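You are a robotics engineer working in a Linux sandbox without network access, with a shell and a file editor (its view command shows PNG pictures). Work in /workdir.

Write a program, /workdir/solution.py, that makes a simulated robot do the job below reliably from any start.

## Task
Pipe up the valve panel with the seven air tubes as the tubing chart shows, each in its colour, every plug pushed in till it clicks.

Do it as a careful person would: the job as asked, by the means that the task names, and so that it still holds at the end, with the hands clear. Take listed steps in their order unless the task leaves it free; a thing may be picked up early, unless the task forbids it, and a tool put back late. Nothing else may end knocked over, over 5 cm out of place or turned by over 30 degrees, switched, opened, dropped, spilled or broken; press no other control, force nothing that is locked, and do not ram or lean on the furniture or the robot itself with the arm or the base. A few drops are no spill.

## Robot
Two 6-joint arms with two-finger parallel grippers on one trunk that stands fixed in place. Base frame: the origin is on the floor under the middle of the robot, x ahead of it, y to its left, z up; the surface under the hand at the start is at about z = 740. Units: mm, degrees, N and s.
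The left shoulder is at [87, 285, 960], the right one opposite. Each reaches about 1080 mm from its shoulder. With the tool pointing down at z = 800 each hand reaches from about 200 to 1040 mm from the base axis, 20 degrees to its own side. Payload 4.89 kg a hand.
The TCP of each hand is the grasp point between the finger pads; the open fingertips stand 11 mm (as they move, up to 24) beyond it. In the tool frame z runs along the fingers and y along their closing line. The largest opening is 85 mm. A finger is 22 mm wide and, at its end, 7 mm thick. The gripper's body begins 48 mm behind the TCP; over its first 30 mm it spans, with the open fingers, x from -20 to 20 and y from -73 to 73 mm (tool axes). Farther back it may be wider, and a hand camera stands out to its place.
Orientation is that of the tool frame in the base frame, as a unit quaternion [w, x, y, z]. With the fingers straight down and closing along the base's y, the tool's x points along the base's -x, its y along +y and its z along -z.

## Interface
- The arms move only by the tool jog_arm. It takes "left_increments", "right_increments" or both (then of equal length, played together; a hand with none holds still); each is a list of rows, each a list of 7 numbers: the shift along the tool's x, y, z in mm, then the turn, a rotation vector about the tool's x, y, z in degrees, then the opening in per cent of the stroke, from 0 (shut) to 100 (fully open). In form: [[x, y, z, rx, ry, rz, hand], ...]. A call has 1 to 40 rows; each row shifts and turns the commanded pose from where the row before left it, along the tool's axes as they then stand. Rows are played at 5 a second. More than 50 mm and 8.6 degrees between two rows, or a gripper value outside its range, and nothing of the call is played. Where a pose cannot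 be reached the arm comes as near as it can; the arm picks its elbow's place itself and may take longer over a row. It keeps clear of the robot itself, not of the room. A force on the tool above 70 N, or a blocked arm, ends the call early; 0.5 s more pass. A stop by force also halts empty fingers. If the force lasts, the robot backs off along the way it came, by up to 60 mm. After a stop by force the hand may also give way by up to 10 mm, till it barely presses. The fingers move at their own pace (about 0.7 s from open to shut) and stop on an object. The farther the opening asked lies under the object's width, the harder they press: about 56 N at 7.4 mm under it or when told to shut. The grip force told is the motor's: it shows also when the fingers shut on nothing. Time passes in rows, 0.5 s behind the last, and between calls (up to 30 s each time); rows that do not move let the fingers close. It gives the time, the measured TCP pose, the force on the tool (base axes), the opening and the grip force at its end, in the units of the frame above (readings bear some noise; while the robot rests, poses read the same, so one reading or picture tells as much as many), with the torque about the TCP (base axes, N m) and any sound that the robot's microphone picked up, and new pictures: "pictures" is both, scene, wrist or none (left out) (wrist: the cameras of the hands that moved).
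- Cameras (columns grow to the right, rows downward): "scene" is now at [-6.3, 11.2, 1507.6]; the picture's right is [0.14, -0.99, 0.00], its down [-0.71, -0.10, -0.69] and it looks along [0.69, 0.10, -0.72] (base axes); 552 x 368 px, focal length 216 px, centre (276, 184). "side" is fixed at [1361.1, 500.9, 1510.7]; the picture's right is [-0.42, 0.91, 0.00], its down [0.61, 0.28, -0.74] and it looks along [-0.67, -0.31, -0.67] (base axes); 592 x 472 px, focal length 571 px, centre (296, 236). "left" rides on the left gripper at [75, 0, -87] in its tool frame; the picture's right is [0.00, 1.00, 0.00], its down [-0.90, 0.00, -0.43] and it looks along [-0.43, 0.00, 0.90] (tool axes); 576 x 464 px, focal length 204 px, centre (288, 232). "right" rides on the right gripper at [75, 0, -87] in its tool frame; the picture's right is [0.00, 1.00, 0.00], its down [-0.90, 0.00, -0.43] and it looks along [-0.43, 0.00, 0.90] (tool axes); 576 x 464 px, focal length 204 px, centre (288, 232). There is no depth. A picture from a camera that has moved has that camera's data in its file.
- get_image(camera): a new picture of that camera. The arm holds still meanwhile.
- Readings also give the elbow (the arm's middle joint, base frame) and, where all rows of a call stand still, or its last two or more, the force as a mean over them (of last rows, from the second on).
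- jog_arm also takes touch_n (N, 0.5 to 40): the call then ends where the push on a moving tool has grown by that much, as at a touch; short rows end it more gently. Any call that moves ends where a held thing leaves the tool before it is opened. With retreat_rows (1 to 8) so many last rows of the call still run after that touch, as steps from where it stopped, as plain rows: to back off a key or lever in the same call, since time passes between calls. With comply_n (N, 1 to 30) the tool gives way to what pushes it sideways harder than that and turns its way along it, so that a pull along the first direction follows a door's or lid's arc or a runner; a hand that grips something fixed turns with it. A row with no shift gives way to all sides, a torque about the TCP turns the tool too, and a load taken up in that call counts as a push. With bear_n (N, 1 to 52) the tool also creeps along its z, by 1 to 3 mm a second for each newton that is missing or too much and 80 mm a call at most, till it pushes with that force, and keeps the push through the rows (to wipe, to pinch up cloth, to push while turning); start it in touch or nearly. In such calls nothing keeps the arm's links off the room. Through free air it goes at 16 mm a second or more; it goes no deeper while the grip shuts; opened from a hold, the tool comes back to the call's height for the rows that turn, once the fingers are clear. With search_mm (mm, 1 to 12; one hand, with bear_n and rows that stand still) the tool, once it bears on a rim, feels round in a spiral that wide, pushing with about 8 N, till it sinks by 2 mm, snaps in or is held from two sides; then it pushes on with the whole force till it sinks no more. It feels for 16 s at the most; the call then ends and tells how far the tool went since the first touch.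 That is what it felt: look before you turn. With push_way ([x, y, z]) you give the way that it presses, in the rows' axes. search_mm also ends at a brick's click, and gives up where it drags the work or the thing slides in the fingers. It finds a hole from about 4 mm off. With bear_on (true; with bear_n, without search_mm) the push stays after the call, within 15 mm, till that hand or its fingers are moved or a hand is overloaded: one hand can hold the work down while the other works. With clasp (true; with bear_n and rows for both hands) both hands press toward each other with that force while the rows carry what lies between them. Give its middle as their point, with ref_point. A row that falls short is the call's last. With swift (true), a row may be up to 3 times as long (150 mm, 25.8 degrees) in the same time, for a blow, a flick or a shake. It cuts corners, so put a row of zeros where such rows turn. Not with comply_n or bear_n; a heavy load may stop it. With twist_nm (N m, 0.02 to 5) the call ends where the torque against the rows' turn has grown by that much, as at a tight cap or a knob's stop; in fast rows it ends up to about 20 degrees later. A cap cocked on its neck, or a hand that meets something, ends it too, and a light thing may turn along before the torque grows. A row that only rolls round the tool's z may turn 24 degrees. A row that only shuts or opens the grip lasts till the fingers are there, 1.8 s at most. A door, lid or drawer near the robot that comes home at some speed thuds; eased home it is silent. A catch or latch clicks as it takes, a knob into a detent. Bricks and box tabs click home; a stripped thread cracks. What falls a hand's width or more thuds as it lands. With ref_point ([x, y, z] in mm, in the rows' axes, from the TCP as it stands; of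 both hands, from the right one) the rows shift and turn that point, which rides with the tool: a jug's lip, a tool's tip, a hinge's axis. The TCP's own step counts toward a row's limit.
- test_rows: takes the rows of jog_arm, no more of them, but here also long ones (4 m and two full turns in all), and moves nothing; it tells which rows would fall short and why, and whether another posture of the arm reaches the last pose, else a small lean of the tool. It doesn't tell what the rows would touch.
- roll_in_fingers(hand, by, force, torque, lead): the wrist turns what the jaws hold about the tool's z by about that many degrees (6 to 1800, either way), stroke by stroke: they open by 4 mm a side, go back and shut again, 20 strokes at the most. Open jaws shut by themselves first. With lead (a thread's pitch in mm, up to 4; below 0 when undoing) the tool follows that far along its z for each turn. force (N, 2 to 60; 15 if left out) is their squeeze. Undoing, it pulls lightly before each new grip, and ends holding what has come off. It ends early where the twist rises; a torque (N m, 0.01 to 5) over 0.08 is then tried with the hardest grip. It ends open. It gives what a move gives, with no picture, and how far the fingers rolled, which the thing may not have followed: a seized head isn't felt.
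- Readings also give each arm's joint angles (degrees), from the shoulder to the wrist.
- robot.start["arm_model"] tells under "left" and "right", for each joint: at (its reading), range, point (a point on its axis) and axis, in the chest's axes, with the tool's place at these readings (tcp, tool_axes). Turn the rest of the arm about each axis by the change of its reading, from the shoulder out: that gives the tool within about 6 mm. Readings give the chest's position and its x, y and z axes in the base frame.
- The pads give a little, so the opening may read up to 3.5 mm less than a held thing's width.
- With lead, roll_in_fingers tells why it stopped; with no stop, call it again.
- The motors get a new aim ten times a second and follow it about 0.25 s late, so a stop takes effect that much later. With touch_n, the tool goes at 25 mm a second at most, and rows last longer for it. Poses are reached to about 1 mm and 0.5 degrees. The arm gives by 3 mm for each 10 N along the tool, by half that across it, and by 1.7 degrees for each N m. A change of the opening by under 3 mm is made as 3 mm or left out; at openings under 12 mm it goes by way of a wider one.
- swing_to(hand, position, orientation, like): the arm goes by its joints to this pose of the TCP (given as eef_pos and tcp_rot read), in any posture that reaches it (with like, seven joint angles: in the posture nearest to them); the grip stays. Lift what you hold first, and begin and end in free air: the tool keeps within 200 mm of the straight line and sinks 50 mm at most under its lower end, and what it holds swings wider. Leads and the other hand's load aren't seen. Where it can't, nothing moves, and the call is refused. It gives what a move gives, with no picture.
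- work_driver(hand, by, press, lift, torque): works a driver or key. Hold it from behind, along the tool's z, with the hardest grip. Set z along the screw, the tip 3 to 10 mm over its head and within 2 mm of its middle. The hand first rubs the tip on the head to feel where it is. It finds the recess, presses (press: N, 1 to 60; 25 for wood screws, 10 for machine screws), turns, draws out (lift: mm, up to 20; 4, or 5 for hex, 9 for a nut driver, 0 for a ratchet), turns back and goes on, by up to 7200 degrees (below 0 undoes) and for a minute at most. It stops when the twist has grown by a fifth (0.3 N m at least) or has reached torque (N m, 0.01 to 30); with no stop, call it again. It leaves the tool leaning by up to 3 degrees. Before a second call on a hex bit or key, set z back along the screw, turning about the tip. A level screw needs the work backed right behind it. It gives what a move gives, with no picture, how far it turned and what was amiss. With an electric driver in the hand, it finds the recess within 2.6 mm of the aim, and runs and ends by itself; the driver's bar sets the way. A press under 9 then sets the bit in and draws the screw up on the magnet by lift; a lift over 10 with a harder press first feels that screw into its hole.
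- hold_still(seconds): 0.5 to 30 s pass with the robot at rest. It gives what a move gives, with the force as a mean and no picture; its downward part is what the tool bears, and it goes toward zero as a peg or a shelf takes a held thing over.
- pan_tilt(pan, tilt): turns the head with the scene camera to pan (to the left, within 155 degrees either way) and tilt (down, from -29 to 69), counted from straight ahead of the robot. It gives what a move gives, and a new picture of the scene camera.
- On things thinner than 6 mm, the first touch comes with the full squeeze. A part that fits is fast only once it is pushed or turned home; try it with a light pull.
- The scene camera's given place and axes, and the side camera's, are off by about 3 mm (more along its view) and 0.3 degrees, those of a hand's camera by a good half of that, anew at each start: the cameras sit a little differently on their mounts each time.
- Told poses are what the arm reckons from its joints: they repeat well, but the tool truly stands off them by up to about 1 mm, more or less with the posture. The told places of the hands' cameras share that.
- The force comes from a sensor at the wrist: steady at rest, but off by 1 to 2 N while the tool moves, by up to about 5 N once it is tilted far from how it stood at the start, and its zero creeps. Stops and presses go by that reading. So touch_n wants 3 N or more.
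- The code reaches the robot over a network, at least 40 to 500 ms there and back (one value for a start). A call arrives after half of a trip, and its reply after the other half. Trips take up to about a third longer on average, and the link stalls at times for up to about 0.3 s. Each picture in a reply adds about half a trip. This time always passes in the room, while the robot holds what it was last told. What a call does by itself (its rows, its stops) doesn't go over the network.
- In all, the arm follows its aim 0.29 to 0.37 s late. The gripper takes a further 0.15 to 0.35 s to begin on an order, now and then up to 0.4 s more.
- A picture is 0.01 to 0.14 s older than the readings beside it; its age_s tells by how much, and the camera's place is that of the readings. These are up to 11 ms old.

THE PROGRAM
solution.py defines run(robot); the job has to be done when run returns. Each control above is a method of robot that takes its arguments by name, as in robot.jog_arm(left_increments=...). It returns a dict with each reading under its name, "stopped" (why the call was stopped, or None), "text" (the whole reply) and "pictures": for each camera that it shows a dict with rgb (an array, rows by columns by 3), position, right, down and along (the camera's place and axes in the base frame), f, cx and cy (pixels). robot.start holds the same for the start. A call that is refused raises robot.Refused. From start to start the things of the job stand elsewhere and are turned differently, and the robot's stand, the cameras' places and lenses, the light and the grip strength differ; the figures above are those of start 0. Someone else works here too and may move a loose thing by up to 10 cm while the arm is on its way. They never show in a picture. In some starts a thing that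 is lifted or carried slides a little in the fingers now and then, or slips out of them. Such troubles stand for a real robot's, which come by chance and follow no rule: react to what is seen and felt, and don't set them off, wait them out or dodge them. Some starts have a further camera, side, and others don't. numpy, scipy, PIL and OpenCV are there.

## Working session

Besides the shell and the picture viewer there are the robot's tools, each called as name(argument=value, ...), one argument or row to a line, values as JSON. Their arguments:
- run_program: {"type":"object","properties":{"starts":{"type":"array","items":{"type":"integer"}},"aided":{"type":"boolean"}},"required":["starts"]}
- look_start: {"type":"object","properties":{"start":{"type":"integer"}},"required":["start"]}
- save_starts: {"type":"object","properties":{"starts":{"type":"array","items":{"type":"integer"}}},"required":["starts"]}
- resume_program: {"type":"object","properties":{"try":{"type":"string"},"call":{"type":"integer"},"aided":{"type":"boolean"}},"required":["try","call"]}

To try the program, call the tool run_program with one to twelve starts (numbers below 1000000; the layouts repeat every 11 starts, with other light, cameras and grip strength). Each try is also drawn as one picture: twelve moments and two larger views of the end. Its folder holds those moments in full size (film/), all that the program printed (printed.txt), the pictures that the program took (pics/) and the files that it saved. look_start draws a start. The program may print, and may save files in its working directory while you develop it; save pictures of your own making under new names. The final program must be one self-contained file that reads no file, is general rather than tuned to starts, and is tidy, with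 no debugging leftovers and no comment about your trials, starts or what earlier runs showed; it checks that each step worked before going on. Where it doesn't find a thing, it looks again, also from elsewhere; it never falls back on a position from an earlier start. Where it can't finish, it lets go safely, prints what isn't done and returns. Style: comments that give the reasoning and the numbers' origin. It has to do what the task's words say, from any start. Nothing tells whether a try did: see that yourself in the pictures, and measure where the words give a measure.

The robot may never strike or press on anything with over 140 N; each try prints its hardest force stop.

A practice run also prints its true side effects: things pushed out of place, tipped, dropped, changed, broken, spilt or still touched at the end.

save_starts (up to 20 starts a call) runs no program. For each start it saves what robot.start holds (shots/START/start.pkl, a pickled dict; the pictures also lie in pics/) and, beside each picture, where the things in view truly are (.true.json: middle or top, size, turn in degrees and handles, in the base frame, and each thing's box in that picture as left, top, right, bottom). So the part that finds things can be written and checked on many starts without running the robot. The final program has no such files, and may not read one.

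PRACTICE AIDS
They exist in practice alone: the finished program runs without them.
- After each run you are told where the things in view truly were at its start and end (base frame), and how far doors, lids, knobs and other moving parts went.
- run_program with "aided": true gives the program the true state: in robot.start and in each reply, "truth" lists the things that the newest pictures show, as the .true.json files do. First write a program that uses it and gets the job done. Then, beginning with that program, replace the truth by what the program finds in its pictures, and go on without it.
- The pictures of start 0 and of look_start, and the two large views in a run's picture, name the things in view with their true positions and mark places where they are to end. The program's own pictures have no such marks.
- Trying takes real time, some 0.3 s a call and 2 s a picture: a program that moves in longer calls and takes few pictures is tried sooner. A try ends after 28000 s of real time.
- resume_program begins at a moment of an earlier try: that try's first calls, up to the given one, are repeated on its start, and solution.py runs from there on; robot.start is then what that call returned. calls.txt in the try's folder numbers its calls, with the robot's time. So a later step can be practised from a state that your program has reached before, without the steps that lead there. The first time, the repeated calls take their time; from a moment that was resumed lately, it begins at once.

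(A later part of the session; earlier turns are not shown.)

```bash
cd /workdir; ls; cat exp/lib2.py; cat exp/p1.py
```

```text
dev.py
exp
mont.py
pics
runs
shots
solution.py
start0
t1.py
t2.py
t3.py
t4.py
t5.py
t6.py
v
import numpy as np, cv2, pickle, time, os
from scipy.spatial.transform import Rotation as Rot
np.set_printoptions(precision=1, suppress=True, linewidth=160)
X,Y,Z=np.eye(3)
SIDE={'left':1,'right':-1}; OTHER={'left':'right','right':'left'}
def unit(v):
    v=np.asarray(v,float); return v/np.linalg.norm(v)
def q2R(q): return Rot.from_quat([q[1],q[2],q[3],q[0]]).as_matrix()
def heading(az): return np.array([np.cos(np.radians(az)),np.sin(np.radians(az)),0])
DOWN=np.diag([-1.,1,-1])
def attitude(az,lean): return Rot.from_euler('yz',[-lean,az],degrees=True).as_matrix()@DOWN
def ik(h,p,R):
    s=SIDE[h]; B=np.array([60,420*s,960.]); z=R[:,2]
    W=p-242*z; r=W-B; rho=np.hypot(r[0],r[1])
    psi=np.arctan2(r[1],r[0])+s*np.arcsin(min(1,134/rho))
    e=heading(np.degrees(psi)); n=np.cross(Z,e)
    a=unit(np.cross(z,n)); P4=W-100*a+127*s*n
    u,v=(P4-B)@e,P4[2]-960; D=np.hypot(u,v)
    j6=np.degrees(np.arccos(-s*n@z)); j7=np.degrees(np.arctan2(np.cross(-a,R[:,0])@z,-a@R[:,0]))
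    return D,j6,j7,np.degrees(psi),W,P4
class Bot:
    def __init__(s,robot):
        s.r=robot; s.last=robot.start; s.log=[]; s.cmd={}; s.ang={}; s.gap={}
        for h in SIDE:
            p,R=s.pose(h); s.cmd[h]=(p,R); s.gap[h]=85 if robot.start[h+'_gripper_force']<10 else 0
            y=R[:,1]; az=np.degrees(np.arctan2(-y[0],y[1])); s.ang[h]=np.array([az,np.degrees(np.arctan2(R[:,2]@heading(az),-R[2,2]))])
            if s.gap[h]: s.gap[h]=min(85,robot.start[h+'_finger_gap'])
    def pose(s,h): return np.array(s.last[h+'_eef_pos']), q2R(s.last[h+'_tcp_rot'])
    def force(s,h): return np.array(s.last[h+'_contact_force'])
    def move(s,*legs,step=45,turn=8,ease=True,tag='',free=True,**k):
        """legs: dict hand->(p,az,lean[,gap])"""
        hands=sorted({h for l in legs for h in l}); rows={h:[] for h in hands}
        cur={h:[s.cmd[h][0],s.cmd[h][1],s.ang[h]] for h in hands}
        for leg in legs:
            n=1
            for h,t in leg.items():
                da=np.abs(np.array(t[1:3])-cur[h][2])
                n=max(n,np.linalg.norm(t[0]-cur[h][0])/step,np.hypot(*da)/turn)
                if len(t)>3: s.gap[h]=t[3]
            n=int(np.ceil(n*(1.5 if ease and n>1 else 1)))
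            u=np.arange(1,n+1)/n
            if ease: u=u*u*(3-2*u)
            for h in hands:
                p0,R0,a0=cur[h]; t=leg.get(h,(p0,*a0)); p1=np.asarray(t[0],float); a1=np.array(t[1:3],float)
                pp,RR=p0,R0
                for w in u:
                    p=p0+(p1-p0)*w; R=attitude(*(a0+(a1-a0)*w))
                    rows[h].append([*map(float,RR.T@(p-pp)),*map(float,np.degrees(Rot.from_matrix(RR.T@R).as_rotvec())),float(s.gap[h]/.85)])
                    pp,RR=p,R
                cur[h]=[pp,RR,a1]
        N=len(rows[hands[0]])
        for i in range(0,N,40):
            kk=dict(k)
            if i+40<N: kk.pop('pictures',None)
            s.last=s.r.jog_arm(**{h+'_increments':rows[h][i:i+40] for h in hands},**kk); s.log.append(s.last)
            if s.last['stopped']: break
        for h in hands:
            p,R=s.pose(h); e=p-cur[h][0]
            if s.last['stopped'] or (free and np.linalg.norm(e)>3): s.cmd[h]=(p,R)
            else: s.cmd[h]=(cur[h][0]+(e*.5 if free else 0),cur[h][1])
            y=s.cmd[h][1][:,1]; az=np.degrees(np.arctan2(-y[0],y[1])); az+=360*np.round((cur[h][2][0]-az)/360); R=s.cmd[h][1]
            s.ang[h]=np.array([az,np.degrees(np.arctan2(R[:,2]@heading(az),-R[2,2]))])
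            print(f'#{len(s.log)}',tag,h,'t',s.last['time'],p,'err',e,s.ang[h],'F',s.force(h),'gap',s.last[h+'_finger_gap'],s.last.get('heard',''),(s.last['stopped'] or '')[:90])
        return s.last
    def here(s,h,d=0,gap=None):
        t=(s.cmd[h][0]+d,*s.ang[h]); return t if gap is None else (*t,gap)
    def pic(s,c):
        if c=='side' and c not in s.r.start['pictures']: return
        o=s.r.get_image(camera=c); s.log.append(o); s.last=o; return o['pictures'][c]
    def save(s):
        pickle.dump(s.log,open('log.pkl','wb'))
PORT={'IN':(0,35,-8),'OUT':(24,112,-3.5),'RO':(70,95,-2),'RS':(70,61,-2),'TO':(70,-50,-2),'TS':(70,-84,-2),'BO':(70,-195,-2),'BS':(70,-229,-2)}
for i,n in enumerate(['1A','1B','2A','2B','3A','3B']): PORT[n]=(0,-34*i,0)
AL=35
def run(robot):
    b=Bot(robot)
    try: job(b,robot)
    finally: b.save()
def job(b,robot):
    O=np.array([738.,-3,797])
    dt=np.array([np.sin(np.radians(AL)),0,np.cos(np.radians(AL))]); St=np.array([0,0,12])+8*dt
    T0=robot.start['truth']
    lying=[]
    for i,t in enumerate(T0):
        if 'air tube' in t['name'] and i+2<len(T0) and 'plug' in T0[i+2]['name']:
            ends=[]
            for p in T0[i+1:i+3]:
                c=np.array(p['centre']); k=min(t['corners'],key=lambda q:np.linalg.norm(c-q)); d=c-k; d[2]=0; d=unit(d)
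                ends.append((c-7*d,d))
            lying.append((t['name'].split()[0],ends))
    def near(col,p):
        L=[t for t in b.last['truth'] if t['name']==col+' tube plug']
        t=min(L,key=lambda t:np.linalg.norm(t['centre']-p)); print('   truth',t['centre'],t['tilt'],t['yaw'],'expected',p); return np.array(t['centre'])
    AZ={'left':-45,'right':45}
    def grab(h,col,exp):
        az=AZ[h]; f=heading(az); R=attitude(az,AL)
        b.move({h:(exp-R@St-60*f+10*Z,az,AL,60)},pictures='wrist',tag='look')
        near(col,exp); b.pic(h); S=near(col,exp)+7*Z; b.pic('side')
        b.move({h:(S-R@St-30*f,az,AL,45)},pictures='wrist',tag='look2'); S=near(col,S)+7*Z
        b.move({h:(S-R@St,az,AL)},step=15,pictures='wrist',tag='in'); near(col,S)
        b.move({h:b.here(h,gap=0)},pictures='wrist',tag='shut')
        c=near(col,S); p,R=b.pose(h); print('   in hand',R.T@(c-p)-7*dt,St)
        return R.T@(c-p)+19*dt
    for col,pl,pr,azl,azr in [('yellow','TS','3B',-75,10),('blue','TO','3A',-75,10),('yellow','2B','BS',-15,70),('blue','2A','BO',-15,70),('black','OUT','IN',-15,40)]:
        i=[c for c,e in lying].index(col); ends=lying.pop(i)[1]
        A='right' if col=='yellow' else 'left'; B=OTHER[A]; s=SIDE[A]
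        S,d=max(ends,key=lambda e:s*e[0][1])
        az=np.degrees(np.arctan2(-d[1],-d[0]))
        b.move({A:(np.array([S[0],S[1],900]),az,0,35),B:(np.array([O[0]-150,-s*300,980]),AZ[B],AL,60)},pictures='wrist',tag='over')
        b.move({A:(np.array([S[0],S[1],775]),az,0)},pictures='wrist',tag='low')
        b.move({A:(np.array([S[0],S[1],760]),az,0)},step=3,ease=False,touch_n=5,tag='touch')
        b.move({A:b.here(A,gap=0)},tag='shut')
        b.move({A:b.here(A,Z*200-d*70)},{A:b.here(A,Z*370-d*170)},step=35,tag='lift')
        H=np.array([O[0]-130,O[1]-60,850])
        pA=H-75*heading(AZ[A])+Z*280
        b.move({A:(pA,AZ[A],AL)},step=30,tag='station')
        tip={}
        tip[B]=grab(B,col,H)
        pB=b.cmd[B][0]
        b.move({B:(pB+Z*100,AZ[B],AL),A:(pB+Z*170+s*Y*150,AZ[A],AL)},{B:(pB+Z*215,AZ[B],AL),A:(pB+Z*60+s*Y*130,AZ[A],AL)},tag='seesaw',pictures='wrist'); b.pic('side')
        b.move({A:b.here(A,gap=60)},tag='release',pictures='wrist')
        tip[A]=grab(A,col,H+s*Y*55)
        az={'left':azl,'right':azr}; P={'left':O+PORT[pl],'right':O+PORT[pr]}
        G={h:P[h]-attitude(az[h],AL)@tip[h] for h in SIDE}
        b.move({h:(G[h]+Z*150-X*110,(az[h]+AZ[h])/2,AL) for h in SIDE},{h:(G[h]+Z*130,az[h],AL) for h in SIDE},pictures='wrist',tag='above'); b.pic('side')
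        b.move({h:(G[h]+Z*8,az[h],AL) for h in SIDE},pictures='wrist',tag='hover'); b.pic('side')
        for h in SIDE:
            b.move({h:(G[h]-Z*11,az[h],AL)},step=5,ease=False,free=False,pictures='wrist',tag='probe')
            print('   depth',G[h]-b.pose(h)[0]); near(col,P[h])
            if (G[h]-b.pose(h)[0])[2]>2.5:
                o=b.move({h:(G[h]-Z*50,az[h],AL)},step=5,ease=False,free=False,touch_n=30,pictures='wrist',tag='push')
            else:
                b.move({h:(G[h]-Z*2,az[h],AL)},step=5,ease=False,free=False,tag='ease')
                R=b.cmd[h][1]
                o=b.last=robot.jog_arm(**{h+'_increments':[[0]*7]*3},bear_n=42,search_mm=5,push_way=[float(v) for v in R.T@-Z],pictures='wrist'); b.log.append(o)
                b.cmd[h]=b.pose(h); print('   search',o['time'],o['stopped'],o.get('heard'),np.degrees(Rot.from_matrix(b.pose(h)[1]@R.T).as_rotvec()))
            print('   depth',G[h]-b.pose(h)[0]); near(col,P[h])
        b.move({h:b.here(h,gap=22) for h in SIDE},tag='open')
        b.move({h:b.here(h,-heading(az[h])*45+Z*25) for h in SIDE},{h:b.here(h,-heading(az[h])*150+Z*150) for h in SIDE},step=30,pictures='wrist',tag='back'); b.pic('side')
```

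```bash
cd /workdir; cat runs/009_start1/printed.txt | cut -c1-220; ls runs/009_start1 runs/009_start1/film; ls runs/009_start1/pics | wc -l
```

```text
#1 over left t 4.8 [587.7 300.9 979.9] err [-0.3  0.9 -0.1] [-45.  35.] F [ 0.3  0.  -0.9] gap 60.3  
#1 over right t 4.8 [ 721.1 -453.7  899.9] err [ 0.  -0.4 -0.1] [105.9   0. ] F [-1.1 -0.2  0.6] gap 34.8  
#2 low right t 7.0 [ 721.1 -452.5  774.8] err [ 0.   0.8 -0.2] [105.9   0. ] F [-0.3  0.   0.8] gap 34.8  
#3 touch right t 9.1 [ 721.1 -453.2  762.5] err [0.  0.1 2.5] [105.9   0.3] F [ 0.1 -0.1  0.8] gap 34.8  stopped in row 5 (right hand): the force on the tool changed by as much as was asked; the 
#4 shut right t 10.9 [ 721.4 -452.9  763.8] err [0.3 0.3 1.3] [105.9   0.3] F [1.  0.5 3.3] gap 12.7  
#5 lift right t 15.6 [ 673.1 -288.  1131.6] err [-1.4  1.6 -1.6] [105.9   0.3] F [-0.2  0.2 -0.2] gap 12.7  
#6 station right t 19.3 [ 553.9 -115.2 1128. ] err [-1.1  0.8 -2. ] [45. 35.] F [0.2 0.7 0.7] gap 12.7  
#7 look left t 22.6 [561.3 -15.6 876.6] err [ 0.6  0.1 -1.2] [-45.  35.] F [ 1.   1.1 -0.7] gap 60.3  
   truth [611.0, -66.0, 844.0] 2 -138.0 expected [608. -63. 850.]
   truth [611.0, -66.0, 844.0] 2 -138.0 expected [608. -63. 850.]
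#10 look2 left t 25.1 [585.5 -39.3 868.4] err [ 0.6  0.6 -0.4] [-45.  35.] F [ 0.9  0.7 -0.6] gap 45.2  
   truth [610.0, -65.0, 844.0] 2 -138.0 expected [611. -66. 851.]
#11 in left t 26.7 [605.4 -59.4 868.4] err [ 0.3  0.7 -0.4] [-45.  35.] F [ 0.2  0.8 -1. ] gap 45.2  
   truth [610.0, -65.0, 844.0] 2 -138.0 expected [610. -65. 851.]
#12 shut left t 28.7 [605.5 -59.2 868.4] err [ 0.2  0.6 -0.2] [-45.  35.] F [ 0.1  0.8 -1.3] gap 12.7  
   truth [611.0, -64.0, 844.0] 1 -137.0 expected [610. -65. 851.]
   in hand [ 4.   0.5 18.5] [ 4.6  0.  18.6]
#13 seesaw left t 31.5 [ 605.6  -60.  1083.4] err [ 0.2 -0.5 -0.1] [-45.  35.] F [ 0.9  0.8 -1.5] gap 12.7  
#13 seesaw right t 31.5 [ 606.1 -189.5  928. ] err [ 0.7 -0.  -0.5] [45. 35.] F [-1.   1.7  1. ] gap 12.7  
#15 release right t 34.1 [ 606.1 -189.7  928. ] err [ 0.4 -0.2 -0.3] [45. 35.] F [-0.9  1.8  1.5] gap 60.3  
#16 look right t 35.8 [ 561.3 -166.1  877.5] err [ 0.6 -0.8 -0.3] [45. 35.] F [-0.4  1.5  0.8] gap 60.3  
   truth [609.0, -102.0, 831.0] 22 -68.0 expected [ 608. -118.  850.]
   truth [609.0, -102.0, 831.0] 22 -68.0 expected [ 608. -118.  850.]
#19 look2 right t 38.5 [ 583.  -128.1  855.5] err [ 0.1 -0.  -0.3] [45. 35.] F [-0.6  1.8  0.4] gap 45.2  
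   truth [609.0, -102.0, 831.0] 22 -68.0 expected [ 609. -102.  838.]
#20 in right t 40.1 [ 604.5 -106.9  855.5] err [ 0.4 -0.  -0.3] [45. 35.] F [-0.7  1.9  1. ] gap 45.2  
   truth [609.0, -102.0, 831.0] 22 -68.0 expected [ 609. -102.  838.]
#21 shut right t 42.3 [ 604.4 -106.9  855.4] err [ 0.1 -0.  -0.3] [45. 35.] F [-0.6  1.7  0.9] gap 12.7  
   truth [611.0, -102.0, 829.0] 9 -75.0 expected [ 609. -102.  838.]
   in hand [ 4.5 -1.  20.6] [ 4.6  0.  18.6]
#22 above left t 45.3 [805.9 -79.2 968.4] err [0.2 0.8 0. ] [-75.  35.] F [ 0.2  0.7 -0.2] gap 12.7  
#22 above right t 45.3 [ 728.7 -172.7  973.3] err [-1.1  0.7  0.9] [10. 35.] F [-0.5  2.2  0.2] gap 12.7  
#24 hover left t 47.8 [805.  -79.9 846.6] err [-0.7  0.1  0.2] [-75.  35.] F [ 0.9  0.8 -0.1] gap 12.7  
#24 hover right t 47.8 [ 730.4 -173.3  851. ] err [0.6 0.1 0.6] [10. 35.] F [-0.4  1.8  0.7] gap 12.7  
#26 probe left t 50.0 [805.3 -80.4 831.6] err [-0.4 -0.4  4.2] [-75.  35.] F [-2.3  1.7  6.8] gap 12.7  
   depth [0.4 0.4 6.8]
   truth [808.0, -87.0, 807.0] 3 -166.0 expected [808. -87. 795.]
#27 push left t 52.1 [805.2 -80.8 823.5] err [-0.5 -0.8 35.1] [-75.   35.8] F [ 0.4 -2.3  2.1] gap 12.7 snap stopped in row 7 (left hand): the force on the tool changed by as much as was asked; the c
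   depth [ 0.5  0.8 14.9]
   truth [808.0, -87.0, 800.0] 0 -166.0 expected [808. -87. 795.]
#28 probe right t 53.9 [ 729.8 -173.6  841.8] err [-0.  -0.2 10.4] [10. 35.] F [-5.2  0.8 19.2] gap 12.7  
   depth [0.  0.2 0.6]
   truth [738.0, -173.0, 816.0] 10 -110.0 expected [ 738. -173.  797.]
#29 ease right t 55.4 [ 730.2 -173.6  841.9] err [ 0.4 -0.2  1.5] [10. 35.] F [-0.2  2.   3.1] gap 12.7  
   search 62.4 stopped in row 3 (right hand): it sank and bears again, or is held from two sides; the commanded pose is now the measured one None [-0.8 -0.1 -1.6]
   depth [0.  0.2 9.8]
   truth [737.0, -173.0, 807.0] 3 -109.0 expected [ 738. -173.  797.]
#31 open left t 64.7 [805.3 -81.1 823.6] err [ 0.1 -0.3  0.1] [-75.   35.8] F [ 0.5  0.5 -0.1] gap 22.4  
#31 open right t 64.7 [ 730.2 -173.9  834.9] err [ 0.4 -0.3  2.3] [10. 35.] F [-0.4  1.9  0.7] gap 22.4  
#32 back left t 68.0 [766.8  62.2 974.4] err [ 0.4 -1.7  0.9] [-75.   35.8] F [ 0.9 -0.1 -0.7] gap 22.4  
#32 back right t 68.0 [ 583.  -199.8  985. ] err [ 0.7 -0.   1.2] [10. 35.] F [-0.2  1.5  0.2] gap 22.4  
#34 over left t 71.6 [645.8 350.4 904.2] err [-1.9 -0.6  4.2] [-92.4  -0.5] F [ 0.3 -0.5 -0.4] gap 35.6  
#34 over right t 71.6 [ 588.4 -300.2  980.5] err [ 0.4 -0.2  0.5] [45. 35.] F [-0.1  2.5  0.4] gap 60.3  
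#35 low left t 73.8 [647.8 350.9 774.7] err [ 0.1 -0.1 -0.3] [-92.7   0. ] F [ 0.1  0.1 -0.3] gap 35.6  
#36 touch left t 75.9 [648.3 350.4 762.5] err [ 0.6 -0.6  2.5] [-92.4   0. ] F [0.1 0.2 0.1] gap 35.1  stopped in row 5 (left hand): the force on the tool changed by as much as was asked; the c
#37 shut left t 77.7 [648.3 350.7 763.6] err [0.  0.3 1.1] [-92.4   0. ] F [ 1.2 -0.2  2.4] gap 12.7  
#38 lift left t 82.4 [ 639.2  181.  1132.2] err [-1.   0.3 -0.8] [-92.4   0. ] F [-0.2  0.4 -1.4] gap 12.7  
#39 station left t 85.7 [ 553.4   -9.5 1129.6] err [-1.6  0.5 -0.4] [-45.  35.] F [ 1.   0.8 -1.4] gap 12.7  
#40 look right t 88.2 [ 561.4 -109.9  878.4] err [0.7 0.4 0.6] [45. 35.] F [-0.3  1.7  1.4] gap 60.3  
   truth [610.0, -55.0, 846.0] 3 -42.0 expected [608. -63. 850.]
   truth [610.0, -56.0, 846.0] 2 -42.0 expected [608. -63. 850.]
#43 look2 right t 90.7 [584.4 -82.  871.1] err [0.5 0.1 0.3] [45. 35.] F [0.2 1.5 0.7] gap 45.2  
   truth [609.0, -58.0, 846.0] 2 -43.0 expected [610. -56. 853.]
#44 in right t 92.3 [604.2 -62.8 871. ] err [0.1 0.1 0.2] [45. 35.] F [-0.2  1.8  1.3] gap 45.2  
   truth [609.0, -58.0, 846.0] 2 -43.0 expected [609. -58. 853.]
#45 shut right t 94.5 [604.9 -62.8 870.6] err [ 0.7  0.  -0.3] [45. 35.] F [-0.6  1.1  1. ] gap 12.7  
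   truth [610.0, -59.0, 846.0] 0 -44.0 expected [609. -58. 853.]
   in hand [ 5.  -0.9 18. ] [ 4.6  0.  18.6]
#46 seesaw left t 97.3 [603.7  67.1 930.7] err [-0.8 -0.1 -0.1] [-45.  35.] F [ 0.7  0.4 -1.2] gap 12.7  
#46 seesaw right t 97.3 [ 605.   -62.8 1086. ] err [0.5 0.  0.2] [45. 35.] F [0.4 1.7 0.8] gap 12.7  
#48 release left t 99.7 [603.7  67.4 930.8] err [-0.4  0.3  0.1] [-45.  35.] F [ 0.7  0.3 -1. ] gap 60.3  
#49 look left t 101.4 [560.4  39.4 877.5] err [-0.3  0.1 -0.3] [-45.  35.] F [ 1.3  0.7 -0.8] gap 60.3  
   truth [607.0, -22.0, 833.0] 22 -113.0 expected [608.  -8. 850.]
   truth [607.0, -22.0, 833.0] 22 -113.0 expected [608.  -8. 850.]
#52 look2 left t 104.2 [580.4   4.  857.8] err [-0.5 -0.1 -0. ] [-45.  35.] F [ 0.8  1.2 -0.8] gap 45.5  
   truth [607.0, -21.0, 832.0] 22 -113.0 expected [607. -22. 840.]
#53 in left t 105.8 [602.1 -16.2 856.5] err [-0.  -0.1 -0.3] [-45.  35.] F [ 0.7  0.8 -1.2] gap 45.2  
   truth [607.0, -21.0, 832.0] 22 -113.0 expected [607. -21. 839.]
#54 shut left t 107.8 [602.1 -16.2 856.6] err [-0.  -0.  -0.1] [-45.  35.] F [ 0.4  0.7 -1.4] gap 12.7  
   truth [609.0, -22.0, 830.0] 9 -106.0 expected [607. -21. 839.]
   in hand [ 3.9  0.9 21.2] [ 4.6  0.  18.6]
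#55 above left t 110.8 [804.4 -45.1 970.9] err [-0.4 -0.5  0.3] [-75.  35.] F [ 0.1  0.  -0.9] gap 12.7  
#55 above right t 110.8 [ 731.  -139.9  970.4] err [-0.7 -0.7 -0.2] [10. 35.] F [-0.1  2.5  0.4] gap 12.7  
#57 hover left t 113.2 [804.9 -45.2 848.5] err [ 0.1 -0.6 -0.1] [-75.  35.] F [ 0.2  0.5 -0.7] gap 12.7  
#57 hover right t 113.2 [ 732.  -139.4  849.2] err [ 0.3 -0.2  0.6] [10. 35.] F [-0.3  1.6  1.3] gap 12.7  
#59 probe left t 115.4 [804.8 -44.8 840. ] err [ 0.  -0.2 10.4] [-75.  35.] F [-2.8  2.2 17.3] gap 12.7  
   depth [-0.   0.2  0.6]
   truth [808.0, -53.0, 814.0] 9 -136.0 expected [808. -53. 795.]
#60 ease left t 116.9 [804.9 -45.1 840.1] err [ 0.1 -0.5  1.5] [-75.  35.] F [0.9 0.2 2.3] gap 12.7  
   search 128.1 stopped in row 3 (left hand): it sank and bears again, or is held from two sides; the commanded pose is now the measured one None [-1.   1.7  1.7]
   depth [-0.9 -1.5  5.8]
   truth [808.0, -51.0, 809.0] 8 -136.0 expected [808. -53. 795.]
#62 probe right t 129.9 [ 731.6 -139.9  835.6] err [-0.1 -0.7  6. ] [10. 35.] F [-1.3  1.3 11.6] gap 12.7  
   depth [0.1 0.7 5. ]
   truth [738.0, -139.0, 811.0] 1 -79.0 expected [ 738. -139.  797.]
#63 push right t 131.9 [ 731.5 -139.9  827.1] err [-0.2 -0.7 36.5] [ 9.7 35.7] F [ 0.8  1.9 -3.8] gap 12.7 snap stopped in row 6 (right hand): the force on the tool changed by as much as was asked; the 
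   depth [ 0.2  0.7 13.5]
   truth [738.0, -139.0, 802.0] 1 -79.0 expected [ 738. -139.  797.]
#64 open left t 134.6 [806.6 -43.3 834. ] err [ 0.9 -0.2 -0.8] [-75.  35.] F [ 0.2  0.3 -0.9] gap 22.4  
#64 open right t 134.6 [ 731.7 -140.   830.1] err [ 0.2 -0.1  3. ] [ 9.7 34.9] F [-1.1  3.   0.7] gap 22.4  
#65 back left t 137.9 [767.7 101.4 984.4] err [ 0.4 -0.3  0. ] [-75.  35.] F [ 0.3  0.5 -1.1] gap 22.4  
#65 back right t 137.9 [ 583.5 -165.5  979.9] err [-0.5  0.5 -0.2] [ 9.7 34.9] F [0.2 2.5 1.2] gap 22.4  
#67 over left t 142.4 [588.2 300.3 979.4] err [ 0.2  0.3 -0.6] [-45.  35.] F [ 1.  -0.3 -1.3] gap 60.3  
#67 over right t 142.4 [ 566.  -371.3  900. ] err [ 0.6 -0.2  0. ] [78.7  0. ] F [-0.2  0.   1.2] gap 35.6  
#68 low right t 144.5 [ 565.9 -371.4  775.4] err [ 0.5 -0.3  0.4] [78.7  0. ] F [-0.1  0.1  0.5] gap 35.6  
#69 touch right t 146.8 [ 565.8 -371.9  762.7] err [ 0.4 -0.8  2.7] [78.8 -0.2] F [0.2 0.1 1.8] gap 35.6  stopped in row 6 (right hand): the force on the tool changed by as much as was asked; the 
#70 shut right t 148.5 [ 565.7 -371.7  763.8] err [-0.1  0.2  1.1] [78.8 -0.2] F [-1.1  0.3  3.5] gap 12.7  
#71 lift right t 153.2 [ 598.2 -205.1 1132.6] err [-0.9  0.  -0.7] [78.8 -0.2] F [-0.5  0.6  0.7] gap 12.7  
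#72 station right t 156.1 [ 554.5 -116.3 1129.5] err [-0.5 -0.3 -0.5] [45. 35.] F [-0.1  2.5  1.2] gap 12.7  
#73 look left t 159.4 [558.9 -16.  877.3] err [-1.8 -0.3 -0.5] [-45.  35.] F [ 0.9  0.5 -1.1] gap 60.3  
   truth [611.0, -66.0, 827.0] 3 -137.0 expected [608. -63. 850.]
   truth [611.0, -66.0, 827.0] 3 -137.0 expected [608. -63. 850.]
#76 look2 left t 161.9 [583.3 -39.5 851.9] err [-1.6  0.4  0.1] [-45.  35.] F [ 0.9  1.  -0.7] gap 45.2  
   truth [611.0, -64.0, 827.0] 2 -137.0 expected [611. -66. 834.]
#77 in left t 163.5 [605.9 -59.  851.3] err [-0.2  0.1 -0.5] [-45.  35.] F [ 0.5  0.6 -1.1] gap 45.2  
   truth [611.0, -64.0, 827.0] 2 -137.0 expected [611. -64. 834.]
#78 shut left t 165.4 [605.9 -59.  851.4] err [-0.1  0.1 -0.2] [-45.  35.] F [ 0.5  0.6 -1.3] gap 12.7  
   truth [611.0, -63.0, 827.0] 1 -137.0 expected [611. -64. 834.]
   in hand [ 4.6  0.9 18. ] [ 4.6  0.  18.6]
#79 seesaw left t 168.4 [ 606.   -59.2 1066.8] err [ 0.  -0.2  0.3] [-45.  35.] F [ 0.5  0.2 -2.3] gap 12.7  
#79 seesaw right t 168.4 [ 605.2 -188.4  911.4] err [-0.8  0.6 -0.1] [45. 35.] F [-0.3  1.7  1.3] gap 12.7  
#81 release right t 170.8 [ 605.4 -188.8  911.4] err [-0.2 -0.1 -0. ] [45. 35.] F [-0.1  1.4  1.5] gap 60.1  
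#82 look right t 172.4 [ 561.6 -165.5  877.5] err [ 0.9 -0.2 -0.3] [45. 35.] F [0.  1.6 1.3] gap 60.1  
   truth [614.0, -101.0, 811.0] 6 -61.0 expected [ 608. -118.  850.]
   truth [613.0, -102.0, 811.0] 6 -61.0 expected [ 608. -118.  850.]
#85 look2 right t 174.6 [ 586.9 -127.6  835.6] err [-0.   0.5 -0.2] [45. 35.] F [-0.4  1.9  1.4] gap 44.7  
   truth [613.0, -102.0, 811.0] 6 -61.0 expected [ 613. -102.  818.]
#86 in right t 176.2 [ 608.2 -107.4  836.1] err [ 0.1 -0.5  0.3] [45. 35.] F [-0.2  1.8  0.7] gap 45.2  
   truth [613.0, -102.0, 811.0] 6 -61.0 expected [ 613. -102.  818.]
#87 shut right t 178.2 [ 608.1 -106.9  836. ] err [-0.1  0.2  0. ] [45. 35.] F [-0.6  1.5  0.8] gap 12.7  
   truth [613.0, -102.0, 811.0] 0 -62.0 expected [ 613. -102.  818.]
   in hand [ 4.7  0.  18.7] [ 4.6  0.  18.6]
#88 above left t 181.6 [ 731.3 -104.5  970.1] err [-0.2 -0.4 -0.3] [-15.  35.] F [ 1.1  0.3 -2. ] gap 12.7  
#88 above right t 181.6 [ 805.6 -238.   969.4] err [-0.   0.5  0.4] [70. 35.] F [-0.4  1.5  1.4] gap 1.6  
#90 hover left t 184.0 [ 731.4 -104.7  848.3] err [-0.1 -0.6 -0.1] [-15.  35.] F [ 1.5  0.3 -1.3] gap 12.7  
#90 hover right t 184.0 [ 806.  -238.2  847. ] err [ 0.4  0.3 -0. ] [70. 35.] F [-0.5  1.6  1.7] gap 1.6  
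#92 probe left t 186.2 [ 730.7 -104.7  833.9] err [-0.8 -0.6  4.5] [-15.  35.] F [-1.1  2.   6.9] gap 12.7  
   depth [0.8 0.6 6.5]
   truth [738.0, -105.0, 809.0] 1 -107.0 expected [ 738. -105.  797.]
#93 push left t 188.3 [ 731.  -104.5  825.9] err [-0.5 -0.4 35.5] [-15.2  35.6] F [ 1.1  0.3 -7.7] gap 12.7 snap stopped in row 6 (left hand): the force on the tool changed by as much as was asked; the c
   depth [ 0.5  0.4 14.5]
   truth [738.0, -105.0, 802.0] 1 -107.0 expected [ 738. -105.  797.]
#94 probe right t 190.1 [ 805.4 -238.2  827.4] err [-0.2  0.3 -0.6] [70. 35.] F [0.1 1.4 1.9] gap 1.6  
   depth [ 0.2 -0.3 11.6]
   truth [766.0, -266.0, 755.0] 90 -108.0 expected [ 808. -232.  795.]
#95 push right t 192.2 [ 805.8 -238.2  820.7] err [ 0.2  0.3 31.7] [70.  35.3] F [-0.4  1.9  4.3] gap 1.6  stopped in row 6 (right hand): the force on the tool changed by as much as was asked; the 
   depth [-0.2 -0.3 18.3]
   truth [764.0, -267.0, 755.0] 90 -116.0 expected [ 808. -232.  795.]
#96 open left t 194.6 [ 731.9 -104.6  826.1] err [ 0.9 -0.1  0.2] [-15.2  35.6] F [ 1.4  0.7 -1.3] gap 22.4  
#96 open right t 194.6 [ 805.7 -238.5  819.9] err [-0.1 -0.3 -0.8] [70.  35.3] F [-0.6  1.4  1.7] gap 21.6  
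#97 back left t 198.2 [659.3 -86.3 905. ] err [ 72.7 -20.6 -71. ] [-17.   37.5] F [ 21.3  -7.2 -10.8] gap 22.1  stopped in row 10 (left hand): the force on the tool passed its limit at 93 N (the reading
#97 back right t 198.2 [ 771.5 -334.9  912.1] err [ 17.1  44.4 -58.2] [69.9 35.5] F [0.2 0.4 1.1] gap 21.6  stopped in row 10 (left hand): the force on the tool passed its limit at 93 N (the reading
#99 over left t 201.4 [663.3 -71.9 895.2] err [  73.6 -395.9   -4.8] [-26.6  36.4] F [ 14.7 -19.9  -9.2] gap 33.5  stopped in row 5 (left hand): the force on the tool passed its limit at 116 N (the reading
#99 over right t 201.4 [ 755.6 -331.7  918.2] err [167.6 -31.7 -61.8] [67.7 35.6] F [0.5 1.8 1.8] gap 59.5  stopped in row 5 (left hand): the force on the tool passed its limit at 116 N (the reading
#100 low left t 203.7 [664.9 -53.7 874.9] err [  75.2 -377.7   99.9] [-40.6  37.5] F [ 10.6 -17.8  -3.9] gap 34.3  stopped in row 5 (left hand): the force on the tool passed its limit at 116 N (the reading
#104 touch left t 234.2 [582.1 332.8 771.6] err [-7.6  8.8 11.6] [-91.9  -1. ] F [ 0.2 -0.2 -0.9] gap 35.6  
#105 shut left t 236.0 [582.8 332.8 776. ] err [0.7 0.  4.4] [-91.9  -1. ] F [-0.6 -0.2  8. ] gap 0.0  
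#106 lift left t 237.5 [581.  314.9 822. ] err [   6.3  151.9 -324. ] [-91.9  -1.5] F [-0.1  1.1 -1.8] gap 0.0  stopped in row 4 (left hand): the held thing left the tool; the commanded pose is now the 
#107 station left t 243.0 [ 554.9   -9.9 1129.9] err [-0.1  0.1 -0.1] [-45.  35.] F [ 0.6  0.9 -2.1] gap 0.0  
#108 look right t 245.9 [ 559.6 -109.9  878. ] err [-1.1  0.4  0.2] [45. 35.] F [-0.5  1.4  0.6] gap 59.5  
   truth [586.0, -3.0, 747.0] 90 180.0 expected [608. -63. 850.]
   truth [586.0, -3.0, 747.0] 90 180.0 expected [608. -63. 850.]
#111 look2 right t 248.6 [559.5 -28.9 772.1] err [-0.4  0.2  0.3] [45. 35.] F [0.1 1.2 0.6] gap 44.7  
   truth [586.0, -3.0, 747.0] 90 180.0 expected [586.  -3. 754.]
#112 in right t 250.4 [581.   -8.3 771.8] err [-0.1 -0.4 -0. ] [45. 35.] F [0.  1.8 1.4] gap 44.7  
   truth [586.0, -3.0, 747.0] 90 180.0 expected [586.  -3. 754.]
#113 shut right t 252.4 [580.8  -8.7 775.6] err [-0.3 -0.6  3.8] [45.2 35.2] F [-1.2  0.5  9.1] gap 0.0  
   truth [589.0, 0.0, 746.0] 90 -144.0 expected [586.  -3. 754.]
   in hand [ 3.3  0.4 25.3] [ 4.6  0.  18.6]
#114 seesaw left t 254.0 [ 564.1   45.3 1062.2] err [-16.7 -76.  226.6] [-45.3  34.8] F [ 0.6  0.3 -1.3] gap 0.0  stopped in row 4 (right hand): the held thing left the tool; the commanded pose is now the
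#114 seesaw right t 254.0 [580.7  -8.1 808.4] err [  -0.1    0.6 -182.2] [45.3 34.9] F [0.  1.9 0.6] gap 0.0  stopped in row 4 (right hand): the held thing left the tool; the commanded pose is now the
#116 release left t 256.3 [ 564.1   45.3 1062.1] err [ 0.   0.  -0.1] [-45.3  34.8] F [ 0.9  0.5 -1.3] gap 60.1  
#117 look left t 258.7 [560.7  39.7 877.7] err [-0.   0.4 -0.1] [-45.  35.] F [ 0.4  0.9 -1.2] gap 60.1  
   truth [590.0, 0.0, 746.0] 90 -15.0 expected [608.  -8. 850.]
   truth [590.0, 0.0, 746.0] 90 -15.0 expected [608.  -8. 850.]
#120 look2 left t 261.2 [563.4  25.4 771. ] err [-0.5 -0.7  0.2] [-45.  35.] F [ 0.5  0.6 -1.4] gap 44.7  
   truth [590.0, 0.0, 746.0] 90 -15.0 expected [590.   0. 753.]
#121 in left t 262.9 [584.    5.7 770.5] err [-1.1  0.8 -0.3] [-45.  35.] F [-3.1  4.9 -2.1] gap 44.7  
   truth [604.0, -13.0, 747.0] 93 -7.0 expected [590.   0. 753.]
#122 shut left t 264.9 [582.    4.9 769.5] err [-2.6 -0.4 -1.2] [-45.  35.] F [-6.4  2.6 -3.6] gap 0.0  
   truth [600.0, -19.0, 747.0] 91 1.0 expected [590.   0. 753.]
   in hand [-15.4  -4.   29.7] [ 4.6  0.  18.6]
#123 above left t 268.6 [712.9 -58.5 969. ] err [2.5 0.9 0.5] [-15.  35.] F [ 1.   0.7 -1.7] gap 0.0  
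#123 above right t 268.6 [ 804.1 -209.   973.8] err [-0.2  0.3  0.2] [70. 35.] F [-0.3  1.5  1.3] gap 0.0  
#125 hover left t 271.1 [711.5 -60.1 846.9] err [ 1.1 -0.7  0.4] [-15.  35.] F [ 1.   0.9 -1. ] gap 0.0  
#125 hover right t 271.1 [ 804.4 -209.2  851.8] err [0.1 0.1 0.2] [70. 35.] F [-0.3  0.5  1. ] gap 0.0  
#127 probe left t 273.5 [710.7 -59.5 827.5] err [ 0.3 -0.1  0. ] [-15.  35.] F [ 0.9  0.8 -1.5] gap 0.0  
   depth [-0.3  0.1 11. ]
   truth [738.0, -139.0, 802.0] 0 -78.0 expected [738. -71. 797.]
#128 push left t 276.2 [709.8 -59.1 809. ] err [-0.6  0.3 20.5] [-15.1  36.3] F [0.  1.4 1.7] gap 0.0  stopped in row 8 (left hand): the force on the tool changed by as much as was asked; the c
   depth [ 0.6 -0.3 29.5]
   truth [738.0, -139.0, 802.0] 0 -78.0 expected [738. -71. 797.]
#129 probe right t 278.0 [ 804.2 -209.1  832.9] err [-0.1  0.2  0.3] [70. 35.] F [-0.8  0.   1.4] gap 0.0  
   depth [ 0.1 -0.2 10.7]
   truth [738.0, -139.0, 802.0] 0 -78.0 expected [ 808. -198.  795.]
#130 push right t 280.3 [ 804.  -209.3  820.3] err [-0.3 -0.  26.7] [69.9 35.1] F [-2.4  1.8  6.3] gap 0.0  stopped in row 8 (right hand): the force on the tool changed by as much as was asked; the 
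   depth [ 0.3  0.  23.3]
   truth [738.0, -139.0, 802.0] 0 -78.0 expected [ 808. -198.  795.]
#131 open left t 282.2 [709.4 -59.  808.2] err [-0.4  0.1 -0.8] [-15.1  36.3] F [ 0.8  0.8 -1.4] gap 22.1  
#131 open right t 282.2 [ 804.3 -209.4  819.2] err [ 0.3 -0.1 -1.1] [69.9 35.1] F [0.3 0.3 1.3] gap 22.1  
#132 back left t 285.5 [567.7 -20.3 961. ] err [ 3.  -0.1  2.4] [-15.   35.3] F [ 1.2  0.6 -2.3] gap 22.1  
#132 back right t 285.5 [ 752.1 -349.1  969.8] err [-0.7  1.2  0. ] [69.9 35.1] F [-0.3  0.4  1.3] gap 22.1  
#134 over left t 290.1 [673.5 297.4 900.1] err [0.5 0.4 0.1] [-90.   0.] F [-0.7 -0.3 -1.2] gap 34.8  
#134 over right t 290.1 [ 588.  -299.7  979.9] err [ 0.   0.3 -0.1] [45. 35.] F [0.8 1.  1.1] gap 60.1  
#135 low left t 292.2 [673.1 297.3 775.3] err [0.1 0.3 0.3] [-90.   0.] F [-0.4  0.3 -0.2] gap 34.8  
#136 touch left t 294.4 [673.  297.1 762.4] err [0.  0.1 2.4] [-90.   0.] F [-1.6  1.1  4.1] gap 34.8  
#137 shut left t 296.1 [673.2 297.  763.5] err [ 0.2 -0.1  2.3] [-90.   0.] F [-0.9  0.9  7.1] gap 12.7  
#138 lift left t 300.8 [ 673.4  125.8 1129.8] err [ 0.3 -1.2 -2.5] [-90.   0.] F [-0.2  0.6 -1.8] gap 12.7  
#139 station left t 303.9 [ 555.    -9.6 1129.1] err [ 0.   0.4 -0.9] [-45.  35.] F [ 1.1  1.5 -1.8] gap 12.7  
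#140 look right t 306.4 [ 560.9 -109.8  876.7] err [ 0.2  0.5 -1.1] [45. 35.] F [0.  1.8 1.9] gap 60.1  
   truth [615.0, -58.0, 841.0] 2 -42.0 expected [608. -63. 850.]
   truth [614.0, -59.0, 841.0] 2 -42.0 expected [608. -63. 850.]
#143 look2 right t 308.9 [587.6 -85.1 865.2] err [-0.3 -0.  -0.6] [45. 35.] F [-0.2  1.3  1. ] gap 44.7  
   truth [612.0, -61.0, 841.0] 2 -42.0 expected [614. -59. 848.]
#144 in right t 310.5 [607.2 -66.  865.6] err [ 0.1 -0.1 -0.2] [45. 35.] F [-0.5  1.4  1.2] gap 44.7  
   truth [612.0, -61.0, 841.0] 2 -42.0 expected [612. -61. 848.]
#145 shut right t 312.3 [607.2 -66.1 865.5] err [ 0.  -0.2 -0.2] [45. 35.] F [-0.5  1.6  1.1] gap 12.7  
   truth [613.0, -62.0, 841.0] 0 -43.0 expected [612. -61. 848.]
   in hand [ 4.3 -1.1 18.4] [ 4.6  0.  18.6]
#146 seesaw left t 315.1 [606.3  63.9 925. ] err [-0.9 -0.1 -0.6] [-45.  35.] F [ 0.8  1.  -0.7] gap 12.7  
#146 seesaw right t 315.1 [ 607.4  -65.  1080. ] err [ 0.2  1.  -0.6] [45. 35.] F [-0.6  1.1  0.3] gap 12.7  
#148 release left t 317.6 [606.3  64.1 925.1] err [-0.4  0.2 -0.2] [-45.  35.] F [ 0.9  0.6 -1. ] gap 60.3  
#149 look left t 319.2 [560.7  39.5 877.8] err [-0.   0.2 -0. ] [-45.  35.] F [ 0.8  0.3 -0.9] gap 60.1  
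   truth [617.0, -23.0, 825.0] 18 -122.0 expected [608.  -8. 850.]
   truth [617.0, -21.0, 825.0] 18 -122.0 expected [608.  -8. 850.]
#152 look2 left t 321.3 [591.2   5.5 849.6] err [ 0.3  0.4 -0.2] [-45.  35.] F [ 0.1  0.5 -1.6] gap 45.2  
   truth [617.0, -21.0, 825.0] 18 -122.0 expected [617. -21. 832.]
#153 in left t 323.0 [612.6 -15.8 849.7] err [ 0.5  0.3 -0.1] [-45.  35.] F [ 0.5  0.5 -1.5] gap 45.2  
   truth [617.0, -21.0, 824.0] 17 -122.0 expected [617. -21. 832.]
#154 shut left t 325.1 [612.5 -15.8 849.7] err [ 0.1  0.2 -0.1] [-45.  35.] F [ 0.7  0.6 -1.7] gap 12.7  
   truth [618.0, -20.0, 823.0] 5 -114.0 expected [617. -21. 832.]
   in hand [ 5.7  0.9 20.1] [ 4.6  0.  18.6]
#155 above left t 328.2 [755.2 109.7 969. ] err [ 0.1 -0.3 -0.2] [-15.  35.] F [ 0.7  0.7 -1.9] gap 12.7  
#155 above right t 328.2 [732.8  28.4 962.4] err [ 0.9  0.1 -0.1] [40. 35.] F [-0.3  1.3  0.7] gap 12.7  
#157 hover left t 330.7 [754.7 109.1 846.8] err [-0.4 -0.9 -0.4] [-15.  35.] F [ 1.2  0.3 -1.8] gap 12.7  
#157 hover right t 330.7 [732.4  27.5 840. ] err [ 0.5 -0.8 -0.5] [40. 35.] F [-0.2  2.4  1.3] gap 12.7  
#159 probe left t 332.9 [754.2 109.7 838.3] err [-0.9 -0.3 10.1] [-15.  35.] F [-5.   1.9 17.3] gap 12.7  
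   depth [0.9 0.3 0.9]
   truth [762.0, 109.0, 811.0] 5 -85.0 expected [762.  109.  793.5]
#160 ease left t 334.3 [754.6 109.6 838.3] err [-0.5 -0.4  1.1] [-15.  35.] F [-1.5  0.6  2.6] gap 12.7  
   search 340.3 stopped in row 3 (left hand): it sank and bears again, or is held from two sides; the commanded pose is now the measured one snap [-1.2 -5.  -0.1]
   depth [ 2.  -0.1 15.4]
   truth [762.0, 109.0, 798.0] 1 -84.0 expected [762.  109.  793.5]
#162 probe right t 342.1 [732.   27.8 825.2] err [ 0.1 -0.5  3.7] [40. 35.] F [-1.7  0.8  8.8] gap 12.7  
   depth [-0.1  0.5  7.3]
   truth [738.0, 32.0, 801.0] 1 -50.0 expected [738.  32. 789.]
#163 push right t 344.1 [732.1  27.8 818.8] err [ 0.2 -0.5 36.3] [40.  35.6] F [0.9 1.9 1.5] gap 12.7 snap stopped in row 6 (right hand): the force on the tool changed by as much as was asked; the 
   depth [-0.2  0.5 13.7]
   truth [738.0, 32.0, 794.0] 1 -50.0 expected [738.  32. 789.]
#164 open left t 346.0 [753.4 109.9 822.8] err [ 0.3 -0.2 -1. ] [-15.  35.] F [ 1.3  0.1 -1.8] gap 22.4  
#164 open right t 346.0 [732.   27.8 818.3] err [-0.1  0.  -0.5] [40.  35.6] F [-0.1  1.9  0.9] gap 22.4  
#165 back left t 349.3 [609.8 149.6 973. ] err [ 1.4  0.8 -0.3] [-15.  35.] F [ 1.5 -0.2 -2.1] gap 22.4  
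#165 back right t 349.3 [618.3 -67.4 970.1] err [1.2 1.2 1.6] [40.  35.6] F [-0.3  1.5  0.7] gap 22.4  
runs/009_start1:
calls.txt
film
film.png
log.pkl
pics
printed.txt
solution.py

runs/009_start1/film:
00_0s.png
01_23s.png
02_40s.png
03_68s.png
04_88s.png
05_106s.png
06_138s.png
07_165s.png
08_195s.png
09_256s.png
10_301s.png
11_350s.png
328
```

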